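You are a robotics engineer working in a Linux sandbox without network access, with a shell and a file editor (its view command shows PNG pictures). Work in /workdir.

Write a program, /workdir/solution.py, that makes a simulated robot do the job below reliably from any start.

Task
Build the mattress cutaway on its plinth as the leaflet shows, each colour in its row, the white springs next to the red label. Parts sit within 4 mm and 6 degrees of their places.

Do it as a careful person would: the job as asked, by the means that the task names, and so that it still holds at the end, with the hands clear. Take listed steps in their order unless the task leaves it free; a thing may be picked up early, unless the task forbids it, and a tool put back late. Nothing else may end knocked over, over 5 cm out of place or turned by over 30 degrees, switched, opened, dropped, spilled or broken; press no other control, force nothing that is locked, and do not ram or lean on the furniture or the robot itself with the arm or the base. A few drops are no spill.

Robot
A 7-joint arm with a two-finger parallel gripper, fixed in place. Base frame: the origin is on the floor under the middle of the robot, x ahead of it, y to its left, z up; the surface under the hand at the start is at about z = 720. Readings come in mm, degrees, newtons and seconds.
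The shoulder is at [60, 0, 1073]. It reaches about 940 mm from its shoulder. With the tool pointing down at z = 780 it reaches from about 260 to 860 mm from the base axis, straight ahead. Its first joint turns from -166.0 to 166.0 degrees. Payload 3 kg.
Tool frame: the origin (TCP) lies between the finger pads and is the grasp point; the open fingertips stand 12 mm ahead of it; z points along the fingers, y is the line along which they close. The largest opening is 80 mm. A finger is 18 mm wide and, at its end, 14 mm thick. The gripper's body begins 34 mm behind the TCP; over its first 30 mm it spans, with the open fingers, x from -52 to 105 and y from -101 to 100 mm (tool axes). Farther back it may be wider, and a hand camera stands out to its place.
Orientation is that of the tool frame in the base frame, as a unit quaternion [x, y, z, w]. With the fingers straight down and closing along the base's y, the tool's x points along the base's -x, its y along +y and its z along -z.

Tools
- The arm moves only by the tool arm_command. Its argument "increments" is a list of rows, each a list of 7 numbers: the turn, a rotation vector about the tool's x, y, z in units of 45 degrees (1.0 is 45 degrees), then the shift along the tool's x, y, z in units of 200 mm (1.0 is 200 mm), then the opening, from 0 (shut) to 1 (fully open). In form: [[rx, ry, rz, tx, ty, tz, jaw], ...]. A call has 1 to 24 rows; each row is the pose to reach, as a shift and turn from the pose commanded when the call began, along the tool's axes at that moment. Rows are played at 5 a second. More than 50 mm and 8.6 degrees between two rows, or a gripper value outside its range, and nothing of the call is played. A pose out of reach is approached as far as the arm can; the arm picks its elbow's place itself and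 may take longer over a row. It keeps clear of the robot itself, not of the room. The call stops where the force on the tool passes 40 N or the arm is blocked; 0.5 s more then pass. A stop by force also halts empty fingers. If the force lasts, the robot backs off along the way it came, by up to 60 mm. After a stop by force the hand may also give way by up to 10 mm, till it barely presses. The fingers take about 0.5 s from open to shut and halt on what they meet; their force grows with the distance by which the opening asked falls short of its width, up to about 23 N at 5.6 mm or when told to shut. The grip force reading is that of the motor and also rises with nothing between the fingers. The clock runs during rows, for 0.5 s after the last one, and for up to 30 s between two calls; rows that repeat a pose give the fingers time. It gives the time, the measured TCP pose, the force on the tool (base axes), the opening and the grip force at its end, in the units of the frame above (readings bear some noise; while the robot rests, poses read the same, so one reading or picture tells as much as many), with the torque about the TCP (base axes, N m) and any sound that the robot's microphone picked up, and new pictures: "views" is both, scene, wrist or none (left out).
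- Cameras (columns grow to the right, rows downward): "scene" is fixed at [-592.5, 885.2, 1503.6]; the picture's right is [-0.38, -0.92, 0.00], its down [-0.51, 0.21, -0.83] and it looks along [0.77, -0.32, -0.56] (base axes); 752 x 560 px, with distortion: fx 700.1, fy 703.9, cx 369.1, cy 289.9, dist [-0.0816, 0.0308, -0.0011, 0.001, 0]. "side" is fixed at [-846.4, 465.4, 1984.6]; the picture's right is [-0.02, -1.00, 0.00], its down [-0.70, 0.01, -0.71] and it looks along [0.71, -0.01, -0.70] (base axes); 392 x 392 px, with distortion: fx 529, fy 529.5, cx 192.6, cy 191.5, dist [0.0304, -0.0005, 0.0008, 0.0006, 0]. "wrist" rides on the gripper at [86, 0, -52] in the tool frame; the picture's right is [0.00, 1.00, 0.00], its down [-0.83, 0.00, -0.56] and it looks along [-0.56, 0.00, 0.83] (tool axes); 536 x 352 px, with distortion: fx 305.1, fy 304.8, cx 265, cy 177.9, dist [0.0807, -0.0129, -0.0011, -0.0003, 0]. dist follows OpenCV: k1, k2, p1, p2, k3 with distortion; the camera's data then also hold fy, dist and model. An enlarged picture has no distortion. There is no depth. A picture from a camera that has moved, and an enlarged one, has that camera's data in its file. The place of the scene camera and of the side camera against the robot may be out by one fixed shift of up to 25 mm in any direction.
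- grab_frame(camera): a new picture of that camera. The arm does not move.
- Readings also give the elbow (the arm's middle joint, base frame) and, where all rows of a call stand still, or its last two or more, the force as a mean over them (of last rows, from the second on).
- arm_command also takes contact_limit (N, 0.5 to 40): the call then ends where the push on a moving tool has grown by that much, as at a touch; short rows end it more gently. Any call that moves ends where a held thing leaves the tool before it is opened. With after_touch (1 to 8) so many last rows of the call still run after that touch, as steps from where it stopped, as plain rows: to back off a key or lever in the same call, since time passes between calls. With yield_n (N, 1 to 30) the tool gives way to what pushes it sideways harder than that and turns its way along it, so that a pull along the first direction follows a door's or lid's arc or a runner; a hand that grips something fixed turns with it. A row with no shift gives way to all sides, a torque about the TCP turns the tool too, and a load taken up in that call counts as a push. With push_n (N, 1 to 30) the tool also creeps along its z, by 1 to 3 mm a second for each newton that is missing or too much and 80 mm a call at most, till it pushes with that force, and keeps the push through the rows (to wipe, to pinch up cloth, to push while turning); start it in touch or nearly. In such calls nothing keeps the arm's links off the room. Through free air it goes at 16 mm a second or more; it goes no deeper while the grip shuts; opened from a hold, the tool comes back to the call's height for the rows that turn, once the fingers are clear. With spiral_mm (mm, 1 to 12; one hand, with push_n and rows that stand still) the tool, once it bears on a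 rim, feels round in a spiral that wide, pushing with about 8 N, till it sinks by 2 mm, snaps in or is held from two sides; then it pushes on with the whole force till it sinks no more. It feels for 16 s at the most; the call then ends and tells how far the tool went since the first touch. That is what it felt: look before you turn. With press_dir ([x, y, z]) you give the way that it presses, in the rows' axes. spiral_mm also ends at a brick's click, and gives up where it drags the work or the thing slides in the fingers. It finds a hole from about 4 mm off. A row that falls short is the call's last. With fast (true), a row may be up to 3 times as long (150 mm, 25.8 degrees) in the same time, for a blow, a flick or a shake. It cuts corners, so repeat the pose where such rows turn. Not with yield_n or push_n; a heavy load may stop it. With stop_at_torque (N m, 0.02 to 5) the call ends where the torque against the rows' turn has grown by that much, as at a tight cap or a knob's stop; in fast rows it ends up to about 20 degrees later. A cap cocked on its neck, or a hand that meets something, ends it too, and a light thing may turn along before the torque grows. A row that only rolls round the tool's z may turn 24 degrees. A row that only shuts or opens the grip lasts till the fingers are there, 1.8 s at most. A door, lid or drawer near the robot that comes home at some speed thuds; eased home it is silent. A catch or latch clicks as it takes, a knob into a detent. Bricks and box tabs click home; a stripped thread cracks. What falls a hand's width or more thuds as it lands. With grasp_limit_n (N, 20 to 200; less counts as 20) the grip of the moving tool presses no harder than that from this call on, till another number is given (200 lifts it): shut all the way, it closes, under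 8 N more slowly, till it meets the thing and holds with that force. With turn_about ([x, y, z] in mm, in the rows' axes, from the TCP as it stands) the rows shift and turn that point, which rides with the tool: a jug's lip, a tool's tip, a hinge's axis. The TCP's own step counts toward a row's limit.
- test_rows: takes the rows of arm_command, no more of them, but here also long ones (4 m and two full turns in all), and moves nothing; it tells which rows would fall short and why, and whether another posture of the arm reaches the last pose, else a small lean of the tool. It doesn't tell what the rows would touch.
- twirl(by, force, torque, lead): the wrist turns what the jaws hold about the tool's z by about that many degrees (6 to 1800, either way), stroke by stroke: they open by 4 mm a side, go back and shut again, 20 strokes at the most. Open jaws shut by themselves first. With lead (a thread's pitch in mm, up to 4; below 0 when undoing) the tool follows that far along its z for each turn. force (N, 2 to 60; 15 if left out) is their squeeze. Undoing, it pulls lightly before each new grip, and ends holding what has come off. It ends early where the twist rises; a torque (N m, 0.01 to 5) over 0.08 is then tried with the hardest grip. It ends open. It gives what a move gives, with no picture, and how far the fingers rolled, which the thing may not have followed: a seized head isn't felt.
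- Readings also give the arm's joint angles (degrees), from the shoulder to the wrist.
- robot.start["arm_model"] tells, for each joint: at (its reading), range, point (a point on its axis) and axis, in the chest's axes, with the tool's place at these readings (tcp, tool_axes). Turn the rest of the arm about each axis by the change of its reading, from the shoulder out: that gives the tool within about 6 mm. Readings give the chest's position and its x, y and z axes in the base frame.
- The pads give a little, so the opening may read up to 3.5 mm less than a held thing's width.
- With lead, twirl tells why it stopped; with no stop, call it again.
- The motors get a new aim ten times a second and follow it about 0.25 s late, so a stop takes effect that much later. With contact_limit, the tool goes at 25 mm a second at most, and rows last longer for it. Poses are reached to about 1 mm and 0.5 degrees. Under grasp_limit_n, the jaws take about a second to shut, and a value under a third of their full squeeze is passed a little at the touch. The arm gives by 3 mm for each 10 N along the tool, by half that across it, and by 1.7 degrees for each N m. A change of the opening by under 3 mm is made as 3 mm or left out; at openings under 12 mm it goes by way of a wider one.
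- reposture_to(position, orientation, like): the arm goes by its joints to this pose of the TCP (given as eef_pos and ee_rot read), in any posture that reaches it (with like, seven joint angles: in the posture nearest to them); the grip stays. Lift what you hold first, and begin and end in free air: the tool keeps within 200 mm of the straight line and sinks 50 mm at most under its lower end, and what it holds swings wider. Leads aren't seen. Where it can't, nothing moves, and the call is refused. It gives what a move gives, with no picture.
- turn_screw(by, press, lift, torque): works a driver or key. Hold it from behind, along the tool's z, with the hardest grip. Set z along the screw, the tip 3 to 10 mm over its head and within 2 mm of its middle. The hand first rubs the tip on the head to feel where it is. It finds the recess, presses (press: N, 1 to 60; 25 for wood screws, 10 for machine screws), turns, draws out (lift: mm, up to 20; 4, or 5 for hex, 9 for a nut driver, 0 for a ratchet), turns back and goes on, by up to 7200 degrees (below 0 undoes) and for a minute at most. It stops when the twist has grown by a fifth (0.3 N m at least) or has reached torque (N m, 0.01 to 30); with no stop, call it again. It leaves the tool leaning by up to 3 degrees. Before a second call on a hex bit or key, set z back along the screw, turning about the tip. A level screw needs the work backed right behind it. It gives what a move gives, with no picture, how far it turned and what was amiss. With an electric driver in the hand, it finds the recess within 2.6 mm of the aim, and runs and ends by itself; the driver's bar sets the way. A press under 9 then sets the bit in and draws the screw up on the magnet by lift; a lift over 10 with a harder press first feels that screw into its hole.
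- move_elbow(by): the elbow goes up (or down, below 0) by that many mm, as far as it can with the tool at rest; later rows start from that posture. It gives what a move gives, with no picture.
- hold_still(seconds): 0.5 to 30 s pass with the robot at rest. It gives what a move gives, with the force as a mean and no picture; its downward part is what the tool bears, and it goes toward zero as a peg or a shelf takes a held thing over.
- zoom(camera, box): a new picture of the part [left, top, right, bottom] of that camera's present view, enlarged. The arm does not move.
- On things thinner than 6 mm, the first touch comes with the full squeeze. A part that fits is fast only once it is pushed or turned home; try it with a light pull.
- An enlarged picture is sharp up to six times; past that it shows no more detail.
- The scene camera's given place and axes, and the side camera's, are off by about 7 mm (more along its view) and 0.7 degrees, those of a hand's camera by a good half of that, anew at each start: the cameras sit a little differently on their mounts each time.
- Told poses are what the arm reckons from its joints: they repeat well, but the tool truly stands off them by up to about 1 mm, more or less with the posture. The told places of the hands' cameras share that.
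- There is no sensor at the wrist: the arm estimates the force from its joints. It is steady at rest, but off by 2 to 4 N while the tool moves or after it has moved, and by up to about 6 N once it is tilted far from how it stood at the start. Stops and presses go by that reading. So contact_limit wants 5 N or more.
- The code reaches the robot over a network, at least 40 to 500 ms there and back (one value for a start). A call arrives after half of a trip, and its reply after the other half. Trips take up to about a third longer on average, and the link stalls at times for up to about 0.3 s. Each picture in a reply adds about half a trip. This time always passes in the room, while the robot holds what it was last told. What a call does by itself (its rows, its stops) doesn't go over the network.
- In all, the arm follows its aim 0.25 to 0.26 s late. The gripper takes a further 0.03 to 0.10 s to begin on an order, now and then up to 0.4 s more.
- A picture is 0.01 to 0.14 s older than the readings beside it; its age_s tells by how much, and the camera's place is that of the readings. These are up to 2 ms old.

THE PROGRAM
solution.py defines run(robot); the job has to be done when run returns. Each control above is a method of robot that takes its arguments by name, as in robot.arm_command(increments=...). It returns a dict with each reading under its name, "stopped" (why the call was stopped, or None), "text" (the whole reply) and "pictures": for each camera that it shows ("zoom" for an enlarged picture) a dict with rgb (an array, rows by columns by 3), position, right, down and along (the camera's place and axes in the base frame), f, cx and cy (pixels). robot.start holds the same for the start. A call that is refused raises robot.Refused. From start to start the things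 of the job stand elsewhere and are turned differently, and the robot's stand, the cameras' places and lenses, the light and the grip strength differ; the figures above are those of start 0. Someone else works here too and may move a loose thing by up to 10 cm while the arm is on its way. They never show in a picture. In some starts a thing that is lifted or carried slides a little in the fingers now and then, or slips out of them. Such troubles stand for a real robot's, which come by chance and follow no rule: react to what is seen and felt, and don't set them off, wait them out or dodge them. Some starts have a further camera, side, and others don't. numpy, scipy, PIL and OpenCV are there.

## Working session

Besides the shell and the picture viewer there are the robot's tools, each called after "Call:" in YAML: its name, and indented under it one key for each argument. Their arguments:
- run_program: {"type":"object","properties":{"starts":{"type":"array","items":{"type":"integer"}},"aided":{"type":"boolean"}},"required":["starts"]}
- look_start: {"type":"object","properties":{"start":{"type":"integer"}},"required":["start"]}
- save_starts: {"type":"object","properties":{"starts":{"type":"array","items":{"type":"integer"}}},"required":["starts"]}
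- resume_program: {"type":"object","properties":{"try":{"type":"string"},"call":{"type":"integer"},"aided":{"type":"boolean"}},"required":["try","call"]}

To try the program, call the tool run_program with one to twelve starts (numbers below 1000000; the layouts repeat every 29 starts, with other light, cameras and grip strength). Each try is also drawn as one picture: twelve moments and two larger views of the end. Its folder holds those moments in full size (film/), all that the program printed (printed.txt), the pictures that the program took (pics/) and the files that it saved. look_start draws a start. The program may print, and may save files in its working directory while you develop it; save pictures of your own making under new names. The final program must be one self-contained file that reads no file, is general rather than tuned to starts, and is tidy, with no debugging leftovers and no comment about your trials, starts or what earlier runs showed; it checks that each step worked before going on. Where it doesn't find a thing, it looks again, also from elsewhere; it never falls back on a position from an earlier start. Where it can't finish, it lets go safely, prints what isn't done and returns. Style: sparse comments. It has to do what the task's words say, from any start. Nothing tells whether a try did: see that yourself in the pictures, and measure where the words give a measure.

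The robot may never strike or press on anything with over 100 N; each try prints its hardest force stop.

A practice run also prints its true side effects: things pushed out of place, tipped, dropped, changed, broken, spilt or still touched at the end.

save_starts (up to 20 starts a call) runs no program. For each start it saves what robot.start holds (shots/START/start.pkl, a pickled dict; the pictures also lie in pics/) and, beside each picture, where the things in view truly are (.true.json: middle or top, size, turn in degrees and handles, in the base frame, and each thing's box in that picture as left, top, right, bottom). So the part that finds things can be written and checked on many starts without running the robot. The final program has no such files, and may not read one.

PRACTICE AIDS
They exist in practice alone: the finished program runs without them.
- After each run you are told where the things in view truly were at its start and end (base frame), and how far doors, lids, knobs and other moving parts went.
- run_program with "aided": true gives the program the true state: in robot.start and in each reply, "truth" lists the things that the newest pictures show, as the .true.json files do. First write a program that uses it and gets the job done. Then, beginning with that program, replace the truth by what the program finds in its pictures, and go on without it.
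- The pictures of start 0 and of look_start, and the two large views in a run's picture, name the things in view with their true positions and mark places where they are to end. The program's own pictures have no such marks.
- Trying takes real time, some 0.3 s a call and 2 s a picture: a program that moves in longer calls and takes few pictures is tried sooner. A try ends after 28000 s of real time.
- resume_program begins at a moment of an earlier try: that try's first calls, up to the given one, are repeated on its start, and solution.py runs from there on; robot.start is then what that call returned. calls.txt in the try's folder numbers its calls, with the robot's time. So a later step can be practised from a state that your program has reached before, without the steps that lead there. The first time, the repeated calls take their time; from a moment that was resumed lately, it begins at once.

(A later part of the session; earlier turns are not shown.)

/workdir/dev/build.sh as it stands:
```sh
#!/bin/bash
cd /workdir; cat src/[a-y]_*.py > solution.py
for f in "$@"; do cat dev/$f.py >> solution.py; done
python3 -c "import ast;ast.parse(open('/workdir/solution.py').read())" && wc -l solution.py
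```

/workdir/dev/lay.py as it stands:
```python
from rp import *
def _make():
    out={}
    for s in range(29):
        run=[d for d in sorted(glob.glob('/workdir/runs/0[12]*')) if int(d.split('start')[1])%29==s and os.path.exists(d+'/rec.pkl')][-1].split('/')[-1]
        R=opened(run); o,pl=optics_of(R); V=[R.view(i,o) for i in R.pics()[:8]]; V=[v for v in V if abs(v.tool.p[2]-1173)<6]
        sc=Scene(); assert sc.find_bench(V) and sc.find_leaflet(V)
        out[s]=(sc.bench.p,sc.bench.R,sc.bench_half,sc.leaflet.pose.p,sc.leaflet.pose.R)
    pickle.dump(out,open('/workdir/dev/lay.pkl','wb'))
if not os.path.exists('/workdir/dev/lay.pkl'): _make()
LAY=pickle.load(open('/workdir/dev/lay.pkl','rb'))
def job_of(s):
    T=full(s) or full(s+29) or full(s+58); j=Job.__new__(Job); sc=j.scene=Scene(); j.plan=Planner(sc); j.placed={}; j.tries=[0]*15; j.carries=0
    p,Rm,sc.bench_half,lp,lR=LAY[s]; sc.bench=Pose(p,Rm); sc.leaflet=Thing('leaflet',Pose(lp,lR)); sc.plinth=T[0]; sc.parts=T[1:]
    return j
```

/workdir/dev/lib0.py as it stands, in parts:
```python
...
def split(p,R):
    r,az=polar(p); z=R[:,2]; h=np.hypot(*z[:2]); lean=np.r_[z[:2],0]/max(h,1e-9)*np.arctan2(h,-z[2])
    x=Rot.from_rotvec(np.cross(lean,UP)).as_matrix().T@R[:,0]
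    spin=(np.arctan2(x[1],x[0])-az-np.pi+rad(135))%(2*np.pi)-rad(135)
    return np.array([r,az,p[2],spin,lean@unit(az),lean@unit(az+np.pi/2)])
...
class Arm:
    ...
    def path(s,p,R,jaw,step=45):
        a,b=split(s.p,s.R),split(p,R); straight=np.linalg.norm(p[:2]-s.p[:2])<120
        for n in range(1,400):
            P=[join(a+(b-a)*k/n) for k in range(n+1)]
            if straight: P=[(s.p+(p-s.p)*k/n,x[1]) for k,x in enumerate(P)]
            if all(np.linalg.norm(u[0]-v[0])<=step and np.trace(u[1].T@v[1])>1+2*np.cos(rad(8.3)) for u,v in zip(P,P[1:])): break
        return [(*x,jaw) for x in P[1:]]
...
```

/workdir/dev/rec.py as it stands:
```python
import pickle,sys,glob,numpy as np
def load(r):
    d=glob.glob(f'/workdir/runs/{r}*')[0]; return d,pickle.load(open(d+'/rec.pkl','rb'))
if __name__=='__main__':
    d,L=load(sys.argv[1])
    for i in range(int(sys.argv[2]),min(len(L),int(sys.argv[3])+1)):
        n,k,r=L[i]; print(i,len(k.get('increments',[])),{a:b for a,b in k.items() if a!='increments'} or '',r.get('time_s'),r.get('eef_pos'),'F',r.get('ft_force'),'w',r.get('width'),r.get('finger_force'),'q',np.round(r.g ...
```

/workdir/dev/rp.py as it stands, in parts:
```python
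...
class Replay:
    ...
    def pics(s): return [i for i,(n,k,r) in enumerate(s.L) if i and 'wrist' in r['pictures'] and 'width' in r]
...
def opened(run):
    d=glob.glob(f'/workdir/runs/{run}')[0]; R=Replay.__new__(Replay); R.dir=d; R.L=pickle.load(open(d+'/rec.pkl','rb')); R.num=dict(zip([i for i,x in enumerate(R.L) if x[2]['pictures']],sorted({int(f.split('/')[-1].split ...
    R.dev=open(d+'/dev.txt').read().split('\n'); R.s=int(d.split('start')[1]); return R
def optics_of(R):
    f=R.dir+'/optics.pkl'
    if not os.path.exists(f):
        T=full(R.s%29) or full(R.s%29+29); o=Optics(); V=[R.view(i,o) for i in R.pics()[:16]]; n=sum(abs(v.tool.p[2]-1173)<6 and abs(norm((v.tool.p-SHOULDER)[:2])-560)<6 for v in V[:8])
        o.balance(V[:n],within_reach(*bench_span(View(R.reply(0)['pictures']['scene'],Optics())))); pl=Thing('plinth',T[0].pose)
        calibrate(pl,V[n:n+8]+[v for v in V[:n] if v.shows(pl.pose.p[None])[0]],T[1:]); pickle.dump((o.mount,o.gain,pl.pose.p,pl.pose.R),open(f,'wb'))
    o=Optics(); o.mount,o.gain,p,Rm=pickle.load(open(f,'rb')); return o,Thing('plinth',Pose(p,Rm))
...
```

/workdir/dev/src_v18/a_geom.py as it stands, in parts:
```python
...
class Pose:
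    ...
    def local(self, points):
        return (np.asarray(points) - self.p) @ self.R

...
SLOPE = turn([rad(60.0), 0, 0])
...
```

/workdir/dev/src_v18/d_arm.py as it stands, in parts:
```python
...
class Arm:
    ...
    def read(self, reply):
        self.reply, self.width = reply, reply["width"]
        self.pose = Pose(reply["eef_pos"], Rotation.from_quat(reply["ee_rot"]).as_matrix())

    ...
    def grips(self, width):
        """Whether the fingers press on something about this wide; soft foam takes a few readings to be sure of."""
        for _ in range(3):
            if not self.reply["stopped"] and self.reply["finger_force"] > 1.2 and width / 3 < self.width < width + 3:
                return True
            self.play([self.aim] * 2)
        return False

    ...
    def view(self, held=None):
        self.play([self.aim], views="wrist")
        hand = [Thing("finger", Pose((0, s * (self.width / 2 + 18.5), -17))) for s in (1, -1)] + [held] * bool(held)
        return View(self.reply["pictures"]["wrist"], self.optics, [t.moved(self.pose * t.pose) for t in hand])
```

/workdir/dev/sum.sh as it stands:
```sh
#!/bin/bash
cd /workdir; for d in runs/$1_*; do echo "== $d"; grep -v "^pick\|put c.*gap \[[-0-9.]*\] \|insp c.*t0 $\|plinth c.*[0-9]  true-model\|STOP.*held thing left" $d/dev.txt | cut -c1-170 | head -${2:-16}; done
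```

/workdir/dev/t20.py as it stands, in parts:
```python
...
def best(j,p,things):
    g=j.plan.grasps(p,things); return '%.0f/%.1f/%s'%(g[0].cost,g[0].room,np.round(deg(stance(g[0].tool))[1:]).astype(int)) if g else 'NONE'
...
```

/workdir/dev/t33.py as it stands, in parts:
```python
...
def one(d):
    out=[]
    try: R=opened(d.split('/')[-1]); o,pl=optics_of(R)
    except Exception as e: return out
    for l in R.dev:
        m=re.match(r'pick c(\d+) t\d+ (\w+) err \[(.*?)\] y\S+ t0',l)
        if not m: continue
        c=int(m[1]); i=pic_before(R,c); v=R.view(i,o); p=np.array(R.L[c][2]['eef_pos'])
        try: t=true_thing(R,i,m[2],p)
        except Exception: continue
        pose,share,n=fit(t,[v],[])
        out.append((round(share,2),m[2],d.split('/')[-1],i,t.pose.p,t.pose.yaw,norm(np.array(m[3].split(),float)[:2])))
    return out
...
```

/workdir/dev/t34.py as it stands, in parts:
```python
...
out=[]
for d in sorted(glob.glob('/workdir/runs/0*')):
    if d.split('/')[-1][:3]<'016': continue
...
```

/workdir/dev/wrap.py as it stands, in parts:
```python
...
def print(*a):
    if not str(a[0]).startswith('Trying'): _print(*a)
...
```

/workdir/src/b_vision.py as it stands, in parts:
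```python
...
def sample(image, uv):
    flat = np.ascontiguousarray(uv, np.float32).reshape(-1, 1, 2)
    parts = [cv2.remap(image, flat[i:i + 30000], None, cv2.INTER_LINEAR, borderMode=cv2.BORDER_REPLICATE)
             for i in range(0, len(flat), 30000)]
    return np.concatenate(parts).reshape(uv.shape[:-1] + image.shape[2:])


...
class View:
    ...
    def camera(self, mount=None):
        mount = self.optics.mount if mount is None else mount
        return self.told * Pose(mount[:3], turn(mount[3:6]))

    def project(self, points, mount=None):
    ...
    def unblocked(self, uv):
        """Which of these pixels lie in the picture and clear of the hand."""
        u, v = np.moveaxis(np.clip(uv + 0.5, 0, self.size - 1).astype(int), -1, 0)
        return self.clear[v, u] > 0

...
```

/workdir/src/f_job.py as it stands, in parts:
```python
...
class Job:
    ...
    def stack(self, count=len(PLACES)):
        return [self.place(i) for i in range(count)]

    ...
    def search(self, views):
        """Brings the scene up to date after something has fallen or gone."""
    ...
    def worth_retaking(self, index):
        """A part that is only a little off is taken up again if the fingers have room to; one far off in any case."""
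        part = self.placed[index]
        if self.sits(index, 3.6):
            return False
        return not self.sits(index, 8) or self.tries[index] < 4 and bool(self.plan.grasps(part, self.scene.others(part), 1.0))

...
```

Call:
run_program:
  starts: [251,252,253,254,255,256]
  aided: true

```text
start 251: the program ran to its end; ended at 713 s after 274 calls; force stops 0; side effects: none; picture: runs/025_start251/film.png
truly, at the start (base frame, mm): sample plinth middle [588.0, 115.0, 736.0], turned -4.0 degrees; pocket spring middle [552.0, 347.0, 762.0], turned -93.0 degrees; pocket spring middle [443.0, 517.0, 762.0], turned 103.0 degrees; pocket spring middle [706.0, 274.0, 762.0], turned 62.0 degrees; pocket spring middle [486.0, 262.0, 762.0], turned 85.0 degrees; pocket spring middle [654.0, 506.0, 762.0], turned 112.0 degrees; pocket spring middle [579.0, 272.0, 762.0], turned -78.0 degrees; pocket spring middle [631.0, 403.0, 762.0], turned -16.0 degrees; pocket spring middle [486.0, 420.0, 762.0], turned 46.0 degrees; pocket spring middle [540.0, 515.0, 762.0], turned 39.0 degrees; foam edge rail middle [539.0, -337.0, 762.0], turned 101.0 degrees; foam edge rail middle [734.0, -368.0, 762.0], turned -139.0 degrees; foam strip middle [553.0, -163.0, 731.0], turned -98.0 degrees; foam strip middle [644.0, -123.0, 731.0], turned -90.0 degrees; foam strip middle [469.0, -179.0, 731.0], turned -88.0 degrees; quilted top panel middle [811.0, -169.0, 738.0], turned -141.0 degrees
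truly, at the end (base frame, mm): sample plinth middle [588.0, 116.0, 736.0], turned -4.0 degrees; pocket spring middle [530.0, 66.0, 784.0], turned -39.0 degrees; pocket spring middle [639.0, 58.0, 784.0], turned 31.0 degrees; pocket spring middle [585.0, 62.0, 784.0], turned 60.0 degrees; pocket spring middle [533.0, 121.0, 784.0], turned 149.0 degrees; pocket spring middle [642.0, 113.0, 784.0], turned 53.0 degrees; pocket spring middle [588.0, 117.0, 784.0], turned -109.0 degrees; pocket spring middle [538.0, 174.0, 784.0], turned -82.0 degrees; pocket spring middle [646.0, 167.0, 784.0], turned -40.0 degrees; pocket spring middle [592.0, 170.0, 784.0], turned -22.0 degrees; foam edge rail middle [492.0, 123.0, 784.0], turned 176.0 degrees; foam edge rail middle [684.0, 110.0, 784.0], turned -4.0 degrees; foam strip middle [553.0, -163.0, 731.0], turned -98.0 degrees; foam strip middle [644.0, -123.0, 731.0], turned -90.0 degrees; foam strip middle [469.0, -179.0, 731.0], turned -88.0 degrees; quilted top panel middle [811.0, -169.0, 738.0], turned -141.0 degrees
The cutaway is built.
calls 275 robot s 710 cpu 47

start 252: the program ran to its end; ended at 422 s after 172 calls; force stops 0; side effects: none; picture: runs/025_start252/film.png
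truly, at the start (base frame, mm): sample plinth middle [495.0, 361.0, 736.0], turned -45.0 degrees; pocket spring middle [305.0, 519.0, 762.0], turned -34.0 degrees; pocket spring middle [104.0, 548.0, 762.0], turned 29.0 degrees; pocket spring middle [399.0, 554.0, 762.0], turned -121.0 degrees; pocket spring middle [240.0, 435.0, 762.0], turned -71.0 degrees; pocket spring middle [284.0, 692.0, 762.0], turned 137.0 degrees; pocket spring middle [353.0, 462.0, 762.0], turned -118.0 degrees; pocket spring middle [339.0, 609.0, 762.0], turned -102.0 degrees; pocket spring middle [232.0, 556.0, 762.0], turned 65.0 degrees; pocket spring middle [172.0, 642.0, 762.0], turned -57.0 degrees; foam edge rail middle [731.0, -13.0, 762.0], turned -58.0 degrees; foam edge rail middle [908.0, 102.0, 762.0], turned 50.0 degrees; foam strip middle [638.0, 127.0, 731.0], turned -43.0 degrees; foam strip middle [700.0, 184.0, 731.0], turned -45.0 degrees; foam strip middle [414.0, 207.0, 731.0], turned -38.0 degrees; quilted top panel middle [771.0, 267.0, 738.0], turned -49.0 degrees
truly, at the end (base frame, mm): sample plinth middle [495.0, 361.0, 736.0], turned -45.0 degrees; pocket spring middle [305.0, 519.0, 762.0], turned -34.0 degrees; pocket spring middle [104.0, 548.0, 762.0], turned 29.0 degrees; pocket spring middle [399.0, 554.0, 762.0], turned -121.0 degrees; pocket spring middle [457.0, 399.0, 784.0], turned -92.0 degrees; pocket spring middle [533.0, 324.0, 784.0], turned 9.0 degrees; pocket spring middle [353.0, 462.0, 762.0], turned -118.0 degrees; pocket spring middle [532.0, 399.0, 784.0], turned -106.0 degrees; pocket spring middle [571.0, 361.0, 784.0], turned 59.0 degrees; pocket spring middle [495.0, 438.0, 784.0], turned -60.0 degrees; foam edge rail middle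 [427.0, 429.0, 784.0], turned -45.0 degrees; foam edge rail middle [562.0, 293.0, 784.0], turned -45.0 degrees; foam strip middle [638.0, 127.0, 731.0], turned -43.0 degrees; foam strip middle [700.0, 184.0, 731.0], turned -45.0 degrees; foam strip middle [414.0, 207.0, 731.0], turned -38.0 degrees; quilted top panel middle [771.0, 267.0, 738.0], turned -49.0 degrees
The cutaway is built.
calls 173 robot s 420 cpu 37

start 253: the program ran to its end; ended at 484 s after 214 calls; force stops 0; side effects: none; picture: runs/025_start253/film.png
truly, at the start (base frame, mm): sample plinth middle [373.0, 411.0, 736.0], turned -81.0 degrees; pocket spring middle [170.0, 681.0, 762.0], turned -46.0 degrees; pocket spring middle [15.0, 606.0, 762.0], turned -133.0 degrees; pocket spring middle [309.0, 650.0, 762.0], turned 59.0 degrees; pocket spring middle [128.0, 476.0, 762.0], turned 134.0 degrees; pocket spring middle [157.0, 766.0, 762.0], turned 144.0 degrees; pocket spring middle [205.0, 604.0, 762.0], turned -56.0 degrees; pocket spring middle [259.0, 779.0, 762.0], turned 64.0 degrees; pocket spring middle [114.0, 570.0, 762.0], turned 56.0 degrees; pocket spring middle [80.0, 655.0, 762.0], turned -61.0 degrees; foam edge rail middle [639.0, -19.0, 762.0], turned 122.0 degrees; foam edge rail middle [777.0, 253.0, 762.0], turned 116.0 degrees; foam strip middle [533.0, 167.0, 731.0], turned -45.0 degrees; foam strip middle [625.0, 203.0, 731.0], turned -54.0 degrees; foam strip middle [498.0, 88.0, 731.0], turned -40.0 degrees; quilted top panel middle [732.0, 392.0, 738.0], turned -138.0 degrees
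truly, at the end (base frame, mm): sample plinth middle [372.0, 411.0, 736.0], turned -81.0 degrees; pocket spring middle [170.0, 681.0, 762.0], turned -46.0 degrees; pocket spring middle [15.0, 606.0, 762.0], turned -133.0 degrees; pocket spring middle [309.0, 650.0, 762.0], turned 59.0 degrees; pocket spring middle [365.0, 463.0, 784.0], turned 66.0 degrees; pocket spring middle [373.0, 410.0, 784.0], turned 76.0 degrees; pocket spring middle [378.0, 354.0, 784.0], turned -51.0 degrees; pocket spring middle [425.0, 420.0, 784.0], turned 135.0 degrees; pocket spring middle [417.0, 471.0, 784.0], turned 29.0 degrees; pocket spring middle [434.0, 365.0, 784.0], turned -92.0 degrees; foam edge rail middle [357.0, 505.0, 784.0], turned -81.0 degrees; foam edge rail middle [387.0, 316.0, 784.0], turned 99.0 degrees; foam strip middle [533.0, 167.0, 731.0], turned -45.0 degrees; foam strip middle [625.0, 203.0, 731.0], turned -54.0 degrees; foam strip middle [498.0, 88.0, 731.0], turned -40.0 degrees; quilted top panel middle [732.0, 392.0, 738.0], turned -138.0 degrees
Not done: blue (off its place).
calls 215 robot s 483 cpu 36

start 254: the program ran to its end; ended at 622 s after 264 calls; force stops 0; side effects: none; picture: runs/025_start254/film.png
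truly, at the start (base frame, mm): sample plinth middle [479.0, 412.0, 736.0], turned -49.0 degrees; pocket spring middle [219.0, 531.0, 762.0], turned -17.0 degrees; pocket spring middle [82.0, 625.0, 762.0], turned -42.0 degrees; pocket spring middle [345.0, 593.0, 762.0], turned 138.0 degrees; pocket spring middle [244.0, 447.0, 762.0], turned 129.0 degrees; pocket spring middle [230.0, 714.0, 762.0], turned -73.0 degrees; pocket spring middle [311.0, 509.0, 762.0], turned 16.0 degrees; pocket spring middle [317.0, 679.0, 762.0], turned 12.0 degrees; pocket spring middle [250.0, 615.0, 762.0], turned 20.0 degrees; pocket spring middle [114.0, 557.0, 762.0], turned 137.0 degrees; foam edge rail middle [695.0, 27.0, 762.0], turned -34.0 degrees; foam edge rail middle [852.0, 123.0, 762.0], turned -23.0 degrees; foam strip middle [615.0, 167.0, 731.0], turned -47.0 degrees; foam strip middle [662.0, 235.0, 731.0], turned -40.0 degrees; foam strip middle [499.0, 153.0, 731.0], turned -42.0 degrees; quilted top panel middle [830.0, 360.0, 738.0], turned -163.0 degrees
truly, at the end (base frame, mm): sample plinth middle [479.0, 412.0, 736.0], turned -49.0 degrees; pocket spring middle [403.0, 417.0, 784.0], turned -44.0 degrees; pocket spring middle [472.0, 336.0, 784.0], turned -8.0 degrees; pocket spring middle [438.0, 598.0, 762.0], turned 121.0 degrees; pocket spring middle [513.0, 372.0, 784.0], turned -175.0 degrees; pocket spring middle [444.0, 453.0, 784.0], turned -100.0 degrees; pocket spring middle [479.0, 412.0, 784.0], turned -6.0 degrees; pocket spring middle [519.0, 448.0, 784.0], turned 20.0 degrees; pocket spring middle [483.0, 488.0, 784.0], turned 23.0 degrees; pocket spring middle [554.0, 407.0, 784.0], turned 123.0 degrees; foam edge rail middle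 [417.0, 486.0, 784.0], turned -49.0 degrees; foam edge rail middle [541.0, 340.0, 784.0], turned -49.0 degrees; foam strip middle [615.0, 167.0, 731.0], turned -47.0 degrees; foam strip middle [662.0, 235.0, 731.0], turned -40.0 degrees; foam strip middle [499.0, 153.0, 731.0], turned -42.0 degrees; quilted top panel middle [731.0, 352.0, 738.0], turned -60.0 degrees
The cutaway is built.
calls 265 robot s 621 cpu 50

start 255: the program ran to its end; ended at 573 s after 260 calls; force stops 0; side effects: none; picture: runs/025_start255/film.png
truly, at the start (base frame, mm): sample plinth middle [406.0, 374.0, 736.0], turned -37.0 degrees; pocket spring middle [131.0, 539.0, 762.0], turned -43.0 degrees; pocket spring middle [18.0, 565.0, 762.0], turned -29.0 degrees; pocket spring middle [311.0, 561.0, 762.0], turned 56.0 degrees; pocket spring middle [161.0, 391.0, 762.0], turned -102.0 degrees; pocket spring middle [300.0, 726.0, 762.0], turned 122.0 degrees; pocket spring middle [215.0, 451.0, 762.0], turned 109.0 degrees; pocket spring middle [264.0, 647.0, 762.0], turned 21.0 degrees; pocket spring middle [103.0, 464.0, 762.0], turned 105.0 degrees; pocket spring middle [207.0, 714.0, 762.0], turned 40.0 degrees; foam edge rail middle [681.0, 19.0, 762.0], turned -52.0 degrees; foam edge rail middle [871.0, 123.0, 762.0], turned 125.0 degrees; foam strip middle [557.0, 136.0, 731.0], turned -49.0 degrees; foam strip middle [623.0, 187.0, 731.0], turned -46.0 degrees; foam strip middle [511.0, 65.0, 731.0], turned -45.0 degrees; quilted top panel middle [778.0, 254.0, 738.0], turned 99.0 degrees
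truly, at the end (base frame, mm): sample plinth middle [406.0, 374.0, 736.0], turned -37.0 degrees; pocket spring middle [131.0, 539.0, 762.0], turned -43.0 degrees; pocket spring middle [18.0, 565.0, 762.0], turned -29.0 degrees; pocket spring middle [311.0, 561.0, 762.0], turned 56.0 degrees; pocket spring middle [450.0, 341.0, 784.0], turned 138.0 degrees; pocket spring middle [405.0, 375.0, 784.0], turned 64.0 degrees; pocket spring middle [363.0, 408.0, 784.0], turned 104.0 degrees; pocket spring middle [481.0, 385.0, 784.0], turned 22.0 degrees; pocket spring middle [393.0, 450.0, 784.0], turned 110.0 degrees; pocket spring middle [437.0, 417.0, 784.0], turned 28.0 degrees; foam edge rail middle [328.0, 431.0, 784.0], turned -37.0 degrees; foam edge rail middle [483.0, 316.0, 784.0], turned 144.0 degrees; foam strip middle [557.0, 136.0, 731.0], turned -49.0 degrees; foam strip middle [623.0, 187.0, 731.0], turned -46.0 degrees; foam strip middle [511.0, 65.0, 731.0], turned -45.0 degrees; quilted top panel middle [778.0, 254.0, 738.0], turned 99.0 degrees
The cutaway is built.
calls 261 robot s 572 cpu 45

start 256: the program ran to its end; ended at 486 s after 182 calls; force stops 0; side effects: none; picture: runs/025_start256/film.png
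truly, at the start (base frame, mm): sample plinth middle [503.0, 454.0, 736.0], turned -49.0 degrees; pocket spring middle [228.0, 605.0, 762.0], turned -25.0 degrees; pocket spring middle [134.0, 599.0, 762.0], turned -49.0 degrees; pocket spring middle [403.0, 629.0, 762.0], turned -28.0 degrees; pocket spring middle [364.0, 361.0, 762.0], turned 132.0 degrees; pocket spring middle [265.0, 782.0, 762.0], turned 2.0 degrees; pocket spring middle [331.0, 578.0, 762.0], turned 159.0 degrees; pocket spring middle [333.0, 728.0, 762.0], turned 49.0 degrees; pocket spring middle [263.0, 486.0, 762.0], turned 73.0 degrees; pocket spring middle [215.0, 702.0, 762.0], turned 126.0 degrees; foam edge rail middle [820.0, 86.0, 762.0], turned 80.0 degrees; foam edge rail middle [913.0, 225.0, 762.0], turned -149.0 degrees; foam strip middle [631.0, 221.0, 731.0], turned -44.0 degrees; foam strip middle [690.0, 272.0, 731.0], turned -41.0 degrees; foam strip middle [488.0, 225.0, 731.0], turned 136.0 degrees; quilted top panel middle [826.0, 380.0, 738.0], turned 47.0 degrees
truly, at the end (base frame, mm): sample plinth middle [503.0, 454.0, 736.0], turned -49.0 degrees; pocket spring middle [228.0, 605.0, 762.0], turned -25.0 degrees; pocket spring middle [134.0, 599.0, 762.0], turned -49.0 degrees; pocket spring middle [403.0, 629.0, 762.0], turned -28.0 degrees; pocket spring middle [467.0, 496.0, 784.0], turned 151.0 degrees; pocket spring middle [539.0, 413.0, 784.0], turned -125.0 degrees; pocket spring middle [545.0, 488.0, 784.0], turned 76.0 degrees; pocket spring middle [508.0, 530.0, 784.0], turned 78.0 degrees; pocket spring middle [579.0, 449.0, 784.0], turned 118.0 degrees; foam edge rail middle [441.0, 525.0, 784.0], turned 131.0 degrees; foam edge rail middle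 [567.0, 381.0, 784.0], turned 131.0 degrees; foam strip middle [631.0, 221.0, 731.0], turned -44.0 degrees; foam strip middle [690.0, 272.0, 731.0], turned -41.0 degrees; foam strip middle [488.0, 225.0, 731.0], turned 136.0 degrees; quilted top panel middle [826.0, 380.0, 738.0], turned 47.0 degrees; mattress cutaway leaflet middle [582.0, 704.0, 853.0], turned -40.0 degrees
The cutaway is built.
calls 183 robot s 484 cpu 36
```

```bash
cd /workdir; for s in 251 252 253 254 255 256; do echo == $s; grep -B1 -A10 "INJECT" runs/025_start$s/dev.txt | grep -v "plinth c" | cut -c1-130; done; dev/sum.sh 025 8 | grep -v "^survey\|insp\|INJECT\|FAULT"
```

```text
== 251
  put c206 white  inhand [ 1. -2. -0.] t0 gap [18.1, 17.9, -0.4] tip [-4. -4.]
INJECT off
    insp c216 9 seen - TRUE [2.7 2.8 0. ] y0.0 t0 UNPLACED [9]
pick c221 t580 white err [ 0.5 -1.1  0. ] y0.0 t0 w 45.2 41.2 st [27.  0. -0.] str 493 el 1302
  put c227 white aside inhand [ 1. -1.  0.] t0 gap [-0.0] tip [0. 0.]
    insp c231 8 seen [0.3 0.6] TRUE [-0.4  0.1  0. ] y0.0 t0 
pick c236 t618 white err [ 0.5 -0.6  0. ] y0.0 t0 w 45.0 41.0 st [49.  0.  0.] str 533 el 1247
  put c242 white  inhand [ 1. -1. -0.] t0 gap [-0.3] tip [-1. -1.]
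    insp c246 9 seen [ 0.5 -0.3] TRUE [ 0.9 -0.3  0. ] y0.0 t0 
pick c253 t663 white err [ 0.2 -1.2  0. ] y0.0 t0 w 45.2 40.9 st [15.  0. -0.] str 617 el 1224
  put c260 white  inhand [ 1. -1. -1.] t1 gap [-0.5] tip [0. 0.]
== 252
  put c116 blue  inhand [0. 1. 0.] t0 gap [-0.2] tip [ 8. -0.]
INJECT off
    insp c126 5 seen - TRUE [-1.9  2.1  0. ] y0.0 t0 UNPLACED [5]
pick c131 t321 blue err [ 0.4 -0.   0. ] y0.0 t0 w 45.1 26.3 st [56. -0. -0.] str 477 el 1301
  put c135 blue aside inhand [0. 0. 1.] t1 gap [0.4] tip [0. 0.]
    insp c139 4 seen [-1.3 -1.3] TRUE [-0.7 -1.   0. ] y0.0 t0 
pick c146 t360 blue err [ 0.2 -0.2  0. ] y0.0 t0 w 45.0 26.1 st [45.  0.  0.] str 357 el 1351
  put c150 blue  inhand [-0.  1.  0.] t0 gap [-0.1] tip [ 5. -0.]
    insp c154 5 seen [ 0.  -0.3] TRUE [0.3 0.  0. ] y0.0 t0 
pick c159 t394 blue err [ 0.9 -0.6  0. ] y0.0 t0 w 45.0 26.2 st [48. -0. -0.] str 643 el 1189
  put c164 blue  inhand [ 1. -0.  0.] t0 gap [0.2] tip [-5.  0.]
== 253
  put c177 blue  inhand [ 1. -1. -1.] t0 gap [-0.0] tip [-4. -4.]
INJECT off
    insp c187 6 seen [ 2.8 -3.2] TRUE [ 3.2 -3.   0. ] y0.0 t0 
pick c193 t439 blue err [2.2 0.1 0. ] y0.0 t0 w 45.0 41.8 st [44. -0.  0.] str 686 el 1125
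  put c199 blue  inhand [-0. -1. -1.] t0 gap [-0.6] tip [ 1. -1.]
    insp c210 7 seen [1.3 0.1] TRUE [1.1 0.8 0. ] y0.0 t0 
== 254
  put c189 white  inhand [-1.  0. -1.] t0 gap [-0.3] tip [-0. -2.]
INJECT off
    insp c200 8 seen - TRUE [-3.7 -3.2  0. ] y0.0 t0 UNPLACED [8]
pick c205 t487 white err [-0.1  0.8  0. ] y0.0 t0 w 45.6 24.9 st [42. -0.  0.] str 448 el 1328
  put c211 white aside inhand [-1.  1. -0.] t0 gap [0.2] tip [0. 0.]
    insp c215 7 seen [0.8 0.2] TRUE [0. 0. 0.] y0.0 t0 
  TROUBLE c224 the fingers did not close on the white part 
  FOLLOW c233 white [332. 584. 762.] -> gone
  FOLLOW c233 new white [437. 598. 762.]
  SEARCH c233 lacks [] new [('white', array([437., 598., 762.]), 0, '[ 0.9 -0.1  0. ] y0.0 t0')]
pick c238 t562 white err [0.2 0.4 0. ] y0.0 t0 w 45.6 24.1 st [44.  0. -0.] str 470 el 1300
== 255
  put c216 blue  inhand [-1. -0. -0.] t0 gap [-0.2] tip [0. 0.]
INJECT off
    insp c226 7 seen - TRUE [2.4 1.8 0. ] y0.0 t0 UNPLACED [7]
pick c233 t517 blue err [-0.5 -0.7  0. ] y0.0 t0 w 45.4 35.9 st [55. -0. -0.] str 427 el 1337
  put c238 blue aside inhand [-1.  0. -0.] t0 gap [0.3] tip [0. 0.]
    insp c242 6 seen [ 1.1 -0.2] TRUE [1.  0.1 0. ] y0.0 t0 
pick c247 t549 blue err [-0.8  0.3  0. ] y0.0 t0 w 45.4 36.1 st [45.  0.  0.] str 363 el 1342
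  put c252 blue  inhand [-0. -0.  0.] t0 gap [0.1] tip [0. 0.]
    insp c256 7 seen [-0.5 -0.1] TRUE [-1.4  0.2  0. ] y0.0 t0 
== 256
  put c120 blue  inhand [-1. -1. -1.] t1 gap [0.4] tip [3. 0.]
INJECT off
    insp c131 5 seen - TRUE [3.5 2.8 0. ] y0.0 t0 UNPLACED [5]
pick c136 t376 blue err [-0.4  1.1  0. ] y0.0 t0 w 45.1 33.4 st [45. -0.  0.] str 552 el 1274
  put c144 blue aside inhand [-1. -0.  1.] t0 gap [0.4] tip [0. 0.]
    insp c148 4 seen [ 1.5 -0.2] TRUE [ 1.9 -0.   0. ] y0.0 t0 
pick c155 t420 blue err [-0.1  1.7  0. ] y0.0 t0 w 45.1 33.4 st [42. -0.  0.] str 431 el 1315
  put c159 blue  inhand [-2. -0. -1.] t0 gap [-0.9] tip [ 6. -6.]
    insp c163 5 seen [-1.9  0.7] TRUE [-1.3  0.4  0. ] y0.0 t0 
pick c169 t457 blue err [0.  0.8 0. ] y0.0 t0 w 45.1 32.8 st [27. -0.  0.] str 554 el 1248
  put c174 blue  inhand [-1.  1.  0.] t0 gap [0.4] tip [-5. -0.]
== runs/025_start251
  TROUBLE c134 the fingers did not close on the blue part 
  FOLLOW c143 blue [654. 507. 762.] -> gone
  FOLLOW c143 white [443. 517. 762.] -> [436. 523. 762.]
  FOLLOW c143 new blue [589. 557. 762.]
  SEARCH c143 lacks [] new [('blue', array([589., 557., 762.]), 0, '[ 1.  -2.7  0. ] y0.0 t0')]
  put c206 white  inhand [ 1. -2. -0.] t0 gap [18.1, 17.9, -0.4] tip [-4. -4.]
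== runs/025_start252
== runs/025_start253
  put c73 rail  inhand [-0. -0.  6.] t0 gap [5.9, 6.0, 13.1, 5.9, 5.8, 5.7] tip [0. 0.]
  FOLLOW c119 green [ 78. 655. 762.] -> gone
  FOLLOW c119 new green [113. 568. 762.]
  TROUBLE c119 the green part is no longer where it was 
== runs/025_start254
  TROUBLE c224 the fingers did not close on the white part 
  FOLLOW c233 white [332. 584. 762.] -> gone
  FOLLOW c233 new white [437. 598. 762.]
  SEARCH c233 lacks [] new [('white', array([437., 598., 762.]), 0, '[ 0.9 -0.1  0. ] y0.0 t0')]
== runs/025_start255
  TROUBLE c82 stopped in row 6: the held thing left the tool; the commanded pose is now the measured one 
  FOLLOW c93 new green [208. 716. 762.]
  SEARCH c93 lacks [] new [('green', array([208., 716., 762.]), 0, '[-0.4  0.1  0. ] y0.0 t0')]
  put c144 green  inhand [-0. -0.  4.] t1 gap [4.3, 4.4, 4.6, 4.3, 4.4, 4.3] tip [0. 0.]
== runs/025_start256
```

```bash
cd /workdir; sed -i 's/self.plan.grasps(part, self.scene.others(part), 1.0))/self.plan.grasps(part, self.scene.others(part), 0.0))/' src/f_job.py; cd dev; cat > t36.py <<'EOF'
from lay import *
ims=[]
for s in range(29):
    run=[d for d in sorted(glob.glob('/workdir/runs/0[12]*')) if int(d.split('start')[1])%29==s and os.path.exists(d+'/rec.pkl')][-1].split('/')[-1]
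    R=opened(run); o,pl=optics_of(R); L=Pose(*LAY[s][3:])
    x,y=np.meshgrid(np.linspace(-210,210,420),np.linspace(298,0,298)); P=L(np.stack([x,y,0*x+2],-1)@SLOPE.T)
    V=[R.view(i,o) for i in R.pics()[:16]]
    acc=np.zeros((298,420,3)); best=np.zeros((298,420))
    for v in V:
        uv=v.project(P); ok=v.unblocked(uv); sc=np.abs(np.cross(np.gradient(uv,axis=0),np.gradient(uv,axis=1)))*ok*(v.camera().local(P)[...,2]>10)
        m=sc>best*1.3; acc[m]=(sample(v.picture['rgb'].astype(np.float32),uv)*o.gain)[m]; best[m]=sc[m]
    ims.append(np.clip(acc[...,::-1]*1.1,0,255).astype(np.uint8))
ims.append(ims[0]*0)
cv2.imwrite('/tmp/a.jpg',np.vstack([np.hstack(ims[k:k+5]) for k in range(0,30,5)]))
EOF
python3 t36.py 2>&1 | grep -v Warn | tail -3
```

```text
  uv=v.project(P); ok=v.unblocked(uv); sc=np.abs(np.cross(np.gradient(uv,axis=0),np.gradient(uv,axis=1)))*ok*(v.camera().local(P)[...,2]>10)
```

View /tmp/a.jpg

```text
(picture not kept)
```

```bash
cd /workdir/dev; cat > t37.py <<'EOF'
from rp import *
import collections
picks=collections.Counter(); n=0
for d in sorted(glob.glob('/workdir/runs/0*')):
    if not os.path.exists(d+'/dev.txt') or not os.path.exists(d+'/rec.pkl'): continue
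    L=open(d+'/dev.txt').read().split('\n'); R=None; kind=None; n+=1
    for k,l in enumerate(L):
        m=re.match(r'pick c(\d+) t\d+ (\w+)',l)
        if m: kind=m[2]; c0=int(m[1]); picks[kind]+=1
        m=re.search(r'TROUBLE c(\d+) (stopped in row (\d+): the held|the \w+ part has slipped)',l)
        if m:
            nxt=[x for x in L[k+1:k+6] if 'SEARCH' in x or x.startswith('pick') or 'put c' in x][:1]
            if nxt and 'SEARCH' in nxt[0]:
                R=R or opened(d.split('/')[-1]); c=int(m[1]); a,b=R.L[c0][2],R.L[c][2]; dp=np.subtract(b['eef_pos'],a['eef_pos'])
                print(d.split('/')[-1],kind,'call+%d row %s'%(c-c0,m[3]),'dt %.1f'%(b['time_s']-a['time_s']),'rise %d across %d'%(dp[2],np.hypot(*dp[:2])),'F',a['finger_force'],re.sub(r"array\(|\)|'",'',nxt[0])[14:90])
print(n,picks)
EOF
python3 t37.py
```

```text
019_start147 pink call+1 row 5 dt 1.6 rise 107 across 0 F 2.4 lacks [] new [(pink, [581.,  73., 731.], 0, [0.6 0.5 0. ] y-0.2 t0]
019_start148 white call+1 row 14 dt 3.9 rise 133 across 215 F 25.1 lacks [] new [(white, [442., 463., 762.], 0, [ 1.4 -0.5  0. ] y0.0 t0]
019_start151 green call+1 row 7 dt 2.5 rise 132 across 3 F 42.4 acks [] new [(green, [154., 708., 762.], 0, [-1.  -0.2  0. ] y0.0 t0]
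019_start156 white call+1 row 6 dt 2.1 rise 111 across 0 F 43.8 lacks [] new [(white, [188., 496., 762.], 0, [-0.1 -0.   0. ] y0.0 t0]
019_start169 green call+1 row 6 dt 2.2 rise 130 across 0 F 29.3 lacks [] new [(green, [216., 703., 762.], 0, [-0.9  0.2  0. ] y0.0 t0]
020_start178 rail call+2 row 11 dt 8.6 rise 146 across 558 F 33.1 acks [] new [(rail, [361., 436., 793.], 1, [ 0.8 -0.3  1.2] y-0.3 t0]
020_start184 rail call+1 row 7 dt 2.1 rise 110 across 0 F 21.8 acks [] new [(rail, [797., 158., 762.], 0, [ 0.8 -0.2  0. ] y0.4 t0]
021_start190 green call+1 row 8 dt 2.8 rise 136 across 0 F 30.8 lacks [] new [(green, [284., 697., 762.], 0, [ 0.9 -1.6  0. ] y0.0 t0]
021_start194 white call+1 row 6 dt 2.2 rise 88 across 0 F 39.8 lacks [] new [(white, [399., 554., 762.], 0, [0.  0.5 0. ] y0.0 t0]
022_start210 green call+1 row 6 dt 2.3 rise 106 across 0 F 33.2 lacks [] new [(green, [ 77., 531., 762.], 0, [-0.7  0.7  0. ] y0.0 t0]
022_start215 green call+1 row 18 dt 4.7 rise 116 across 194 F 20.2 acks [] new [(green, [205., 508., 762.], 0, [-0.8  0.1  0. ] y0.0 t0]
023_start217 green call+1 row 24 dt 6.2 rise 146 across 307 F 30.7 acks [] new [(green, [409., 412., 775.], 87, [-1.  -0.7 -0.4] y0.0 t92]
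023_start221 panel call+1 row 7 dt 1.9 rise 110 across 0 F 24.5 lacks [] new [(panel, [713., 448., 728.], 0, [-0.4 -0.6  0. ] y-0.5 t0]
023_start225 panel call+1 row 5 dt 1.6 rise 79 across 0 F 26.1 lacks [] new [(panel, [731., 345., 728.], 0, [0.8 1.2 0. ] y-0.5 t0]
023_start230 green call+1 row 8 dt 2.9 rise 117 across 2 F 37.0 lacks [] new [(green, [ 96., 600., 762.], 0, [ 0.4 -0.1  0. ] y0.0 t0]
023_start230 blue call+1 row 15 dt 4.3 rise 147 across 31 F 37.0 lacks [] new [(blue, [265., 739., 762.], 0, [0.1 0.2 0. ] y0.0 t0]
023_start230 panel call+1 row 8 dt 2.3 rise 141 across 0 F 36.4 lacks [] new [(panel, [789., 343., 728.], 0, [0.6 0.8 0. ] y0.3 t0]
023_start240 teal call+1 row 5 dt 1.5 rise 85 across 0 F 3.1 lacks [] new [(teal, [508., 141., 731.], 0, [0.4 0.4 0. ] y-0.4 t0]
024_start245 green call+1 row 7 dt 2.7 rise 116 across 0 F 44.3 lacks [] new [(green, [118., 436., 762.], 0, [ 0. -1.  0.] y0.0 t0]
025_start255 green call+1 row 6 dt 2.4 rise 94 across 0 F 36.5 acks [] new [(green, [208., 716., 762.], 0, [-0.4  0.1  0. ] y0.0 t0]
105 Counter({'green': 316, 'blue': 303, 'white': 259, 'rail': 212, 'panel': 81, 'teal': 78, 'cream': 68, 'pink': 68})
```

```bash
cd /workdir/dev; python3 - <<'EOF'
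import glob,pickle,numpy as np,collections
C=collections.Counter(); E=[]; Z=collections.Counter(); cams=collections.Counter()
for f in sorted(glob.glob('/workdir/runs/0*/rec.pkl')):
    s=pickle.load(open(f,'rb'))[0][2]
    C[(tuple(np.round(s['chest position'])+0),tuple(np.round(s['arm_model']['joints'][0]['point'] if 'joints' in s['arm_model'] else [0])))]+=1; E.append(s['eef_pos']); cams[tuple(sorted(s['pictures']))]+=1
    if s.get('truth'): Z[s['truth'][0]['foot_top_z'][0]]+=1
print(C,Z,cams); E=np.array(E); print(E.min(0),E.max(0))
EOF
cd ..; dev/build.sh; awk 'length>130' solution.py | wc -l; awk 'length>120' solution.py | wc -l; python3 -m pyflakes solution.py 2>&1 | head; python3 - <<'EOF'
import re,ast
s=open('/workdir/solution.py').read(); t=ast.parse(s)
names=[n.name for n in ast.walk(t) if isinstance(n,(ast.FunctionDef,ast.ClassDef))]+[x.id for n in t.body if isinstance(n,ast.Assign) for y in n.targets for x in ast.walk(y) if isinstance(x,ast.Name)]
print([n for n in names if len(re.findall(r'\b'+n+r'\b',s))<2])
print('docstrings',sum(bool(ast.get_docstring(n)) for n in ast.walk(t) if isinstance(n,(ast.FunctionDef,ast.ClassDef,ast.Module))),'comments',len(re.findall(r'^\s*#',s,re.M)))
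EOF
```

```text
Counter({((np.float64(0.0), np.float64(0.0), np.float64(1073.0)), (np.int64(0),)): 105}) Counter({720.0: 105}) Counter({('scene', 'side', 'wrist'): 105})
[ -25.7 -217.8  965. ] [ 533.2  552.5 1072.1]
1445 solution.py
7
29
python3.13: No module named pyflakes
['run', '__call__', '__mul__', '__add__']
docstrings 68 comments 13
```

```bash
cd /workdir; awk 'length>120 {print FILENAME":"FNR": "$0}' src/*.py
```

```text
src/b_vision.py:30:     "bench": ((100, 118, 140), lambda L, a, b: step((-b - 3 - 0.08 * L) / 2) * step((6 - np.abs(a + 1)) / 2) * (1 - blue(L, a, b))),
src/b_vision.py:35:     "paper": ((195, 196, 192), lambda L, a, b: step((8 - np.abs(a)) / 2) * step((14 - np.abs(b - 4)) / 3) * step((L - 56) / 10)),
src/b_vision.py:39:     "cream": ((213, 208, 180), lambda L, a, b: step((11.8 - np.abs(b - 16.6)) / 3) * step((7.5 - np.abs(a + 2.5)) / 2) * step((L - 40) / 20)),
src/b_vision.py:54:         rgb = np.vstack([sample(cv2.blur(v.picture["rgb"], (5, 5)), v.project(points[v.shows(points)])) for v in views]) + 1.0
src/b_vision.py:113:         """How much each pixel looks like a colour; overexposed channels are filled in as that colour would have them."""
src/b_vision.py:201:     """Fits the camera's mount together with the plinth, seen from several sides; gives the share of its outline that agrees."""
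src/c_scene.py:109:         count, labels, stats, _ = cv2.connectedComponentsWithStats(cv2.morphologyEx(blue, cv2.MORPH_OPEN, np.ones((4, 4))))
src/c_scene.py:181:             seen = view.shows(points, [p for p in self.parts if p.kind != strip.kind], 0) & view.shows(behind, [strip], 3)
src/c_scene.py:219:             gone = [p for p in unseen if p.kind == thing.kind and p in self.parts and norm(p.pose.p - thing.pose.p) < 125]
src/c_scene.py:244:                         found += [(level_share + 0.08 * (base == TABLE) - doubt, thing), (share - doubt, thing.moved(pose))]
src/d_arm.py:133:         """Moves straight and slowly until the hand meets something; tells whether it did. An early touch has to repeat."""
src/e_plan.py:20:     [unit(a) * r + UP * z for a in np.arange(20) * np.pi / 10 for r, z in ((85, -110), (85, -150), (60, -200), (60, -260))],
src/e_plan.py:73:         world = np.einsum("nij,mj->nmi", np.array([p.R for p in poses]), points) + np.array([p.p for p in poses])[:, None]
src/e_plan.py:172:                         yield Grasp(Pose(tool.p + toward * roll / 9, finish.R), hold, span, price + 4 + roll / 5, finish)
src/e_plan.py:186:                 for g, room in zip(group, np.minimum(self.gaps(tools, fingers(width + 2 * margin), things), body).clip(None, margin)):
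src/e_plan.py:218:             room = np.minimum(room, self.gaps(tools, hold(body.points[body.points[:, 2] >= target.half[2]][::2]), things) + 1.5)
src/e_plan.py:228:         prices = norm((spots - part.pose.p)[:, :2], axis=1) / 150 + sum(8 * (t.distance(spots) < 220) for t in things if t.fallen)
src/e_plan.py:233:             gap = np.min([t.distance(rim).min(1) for t in things] + [scene.from_wall(rim).min(1), scene.from_edge(rim).min(1) + 30], 0)
src/f_job.py:72:             arm.move(hand_pose(SHOULDER + 560 * unit(az) + 100 * UP, side * rad(90), 0, -side * rad(34)), jaw=None if held else 80)
src/f_job.py:98:         close = [self.look(pose.p, distance, rad(spin), slant) for spin, far in ((170, 300), (80, 220), (-10, 300), (-90, 220))
src/f_job.py:100:         agreement = calibrate(scene.plinth, close + [v for v in views if v.shows(pose.p[None])[0]], scene.others(scene.plinth))
src/f_job.py:125:             if due and np.all(np.abs(self.place(index).pose.local(part.pose.p)) < ((25, 25, 4) if part.kind in STRIPS else 4)):
src/f_job.py:142:         return not self.sits(index, 8) or self.tries[index] < 4 and bool(self.plan.grasps(part, self.scene.others(part), 0.0))
src/f_job.py:158:         """Measures the uppermost parts on the plinth. One that is off its place is nudged there or counts as loose again."""
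src/f_job.py:233:         return self.plan.setting(target, self.scene.held.pose, self.release_opening(), self.scene.others() + list(things))
src/f_job.py:260:         """Stands the held part. An early stop in the tray is a rim under its foot, unless it comes on all sides alike."""
src/f_job.py:284:         """Stands the held part on clear bench, from where it can be taken afresh. A spring held crosswise is laid down."""
src/f_job.py:302:             ends = [Pose(target.pose.p + side * (target.half[axis] + 8.5) + UP * 12, np.c_[x, np.cross(x, UP), -UP]) for x in (side, -side)]
src/f_job.py:324:         return [p for p in later if not any(g.room > 3 for g in self.plan.grasps(p, fixed)) and self.plan.grasps(p, scene.others(p))]
```

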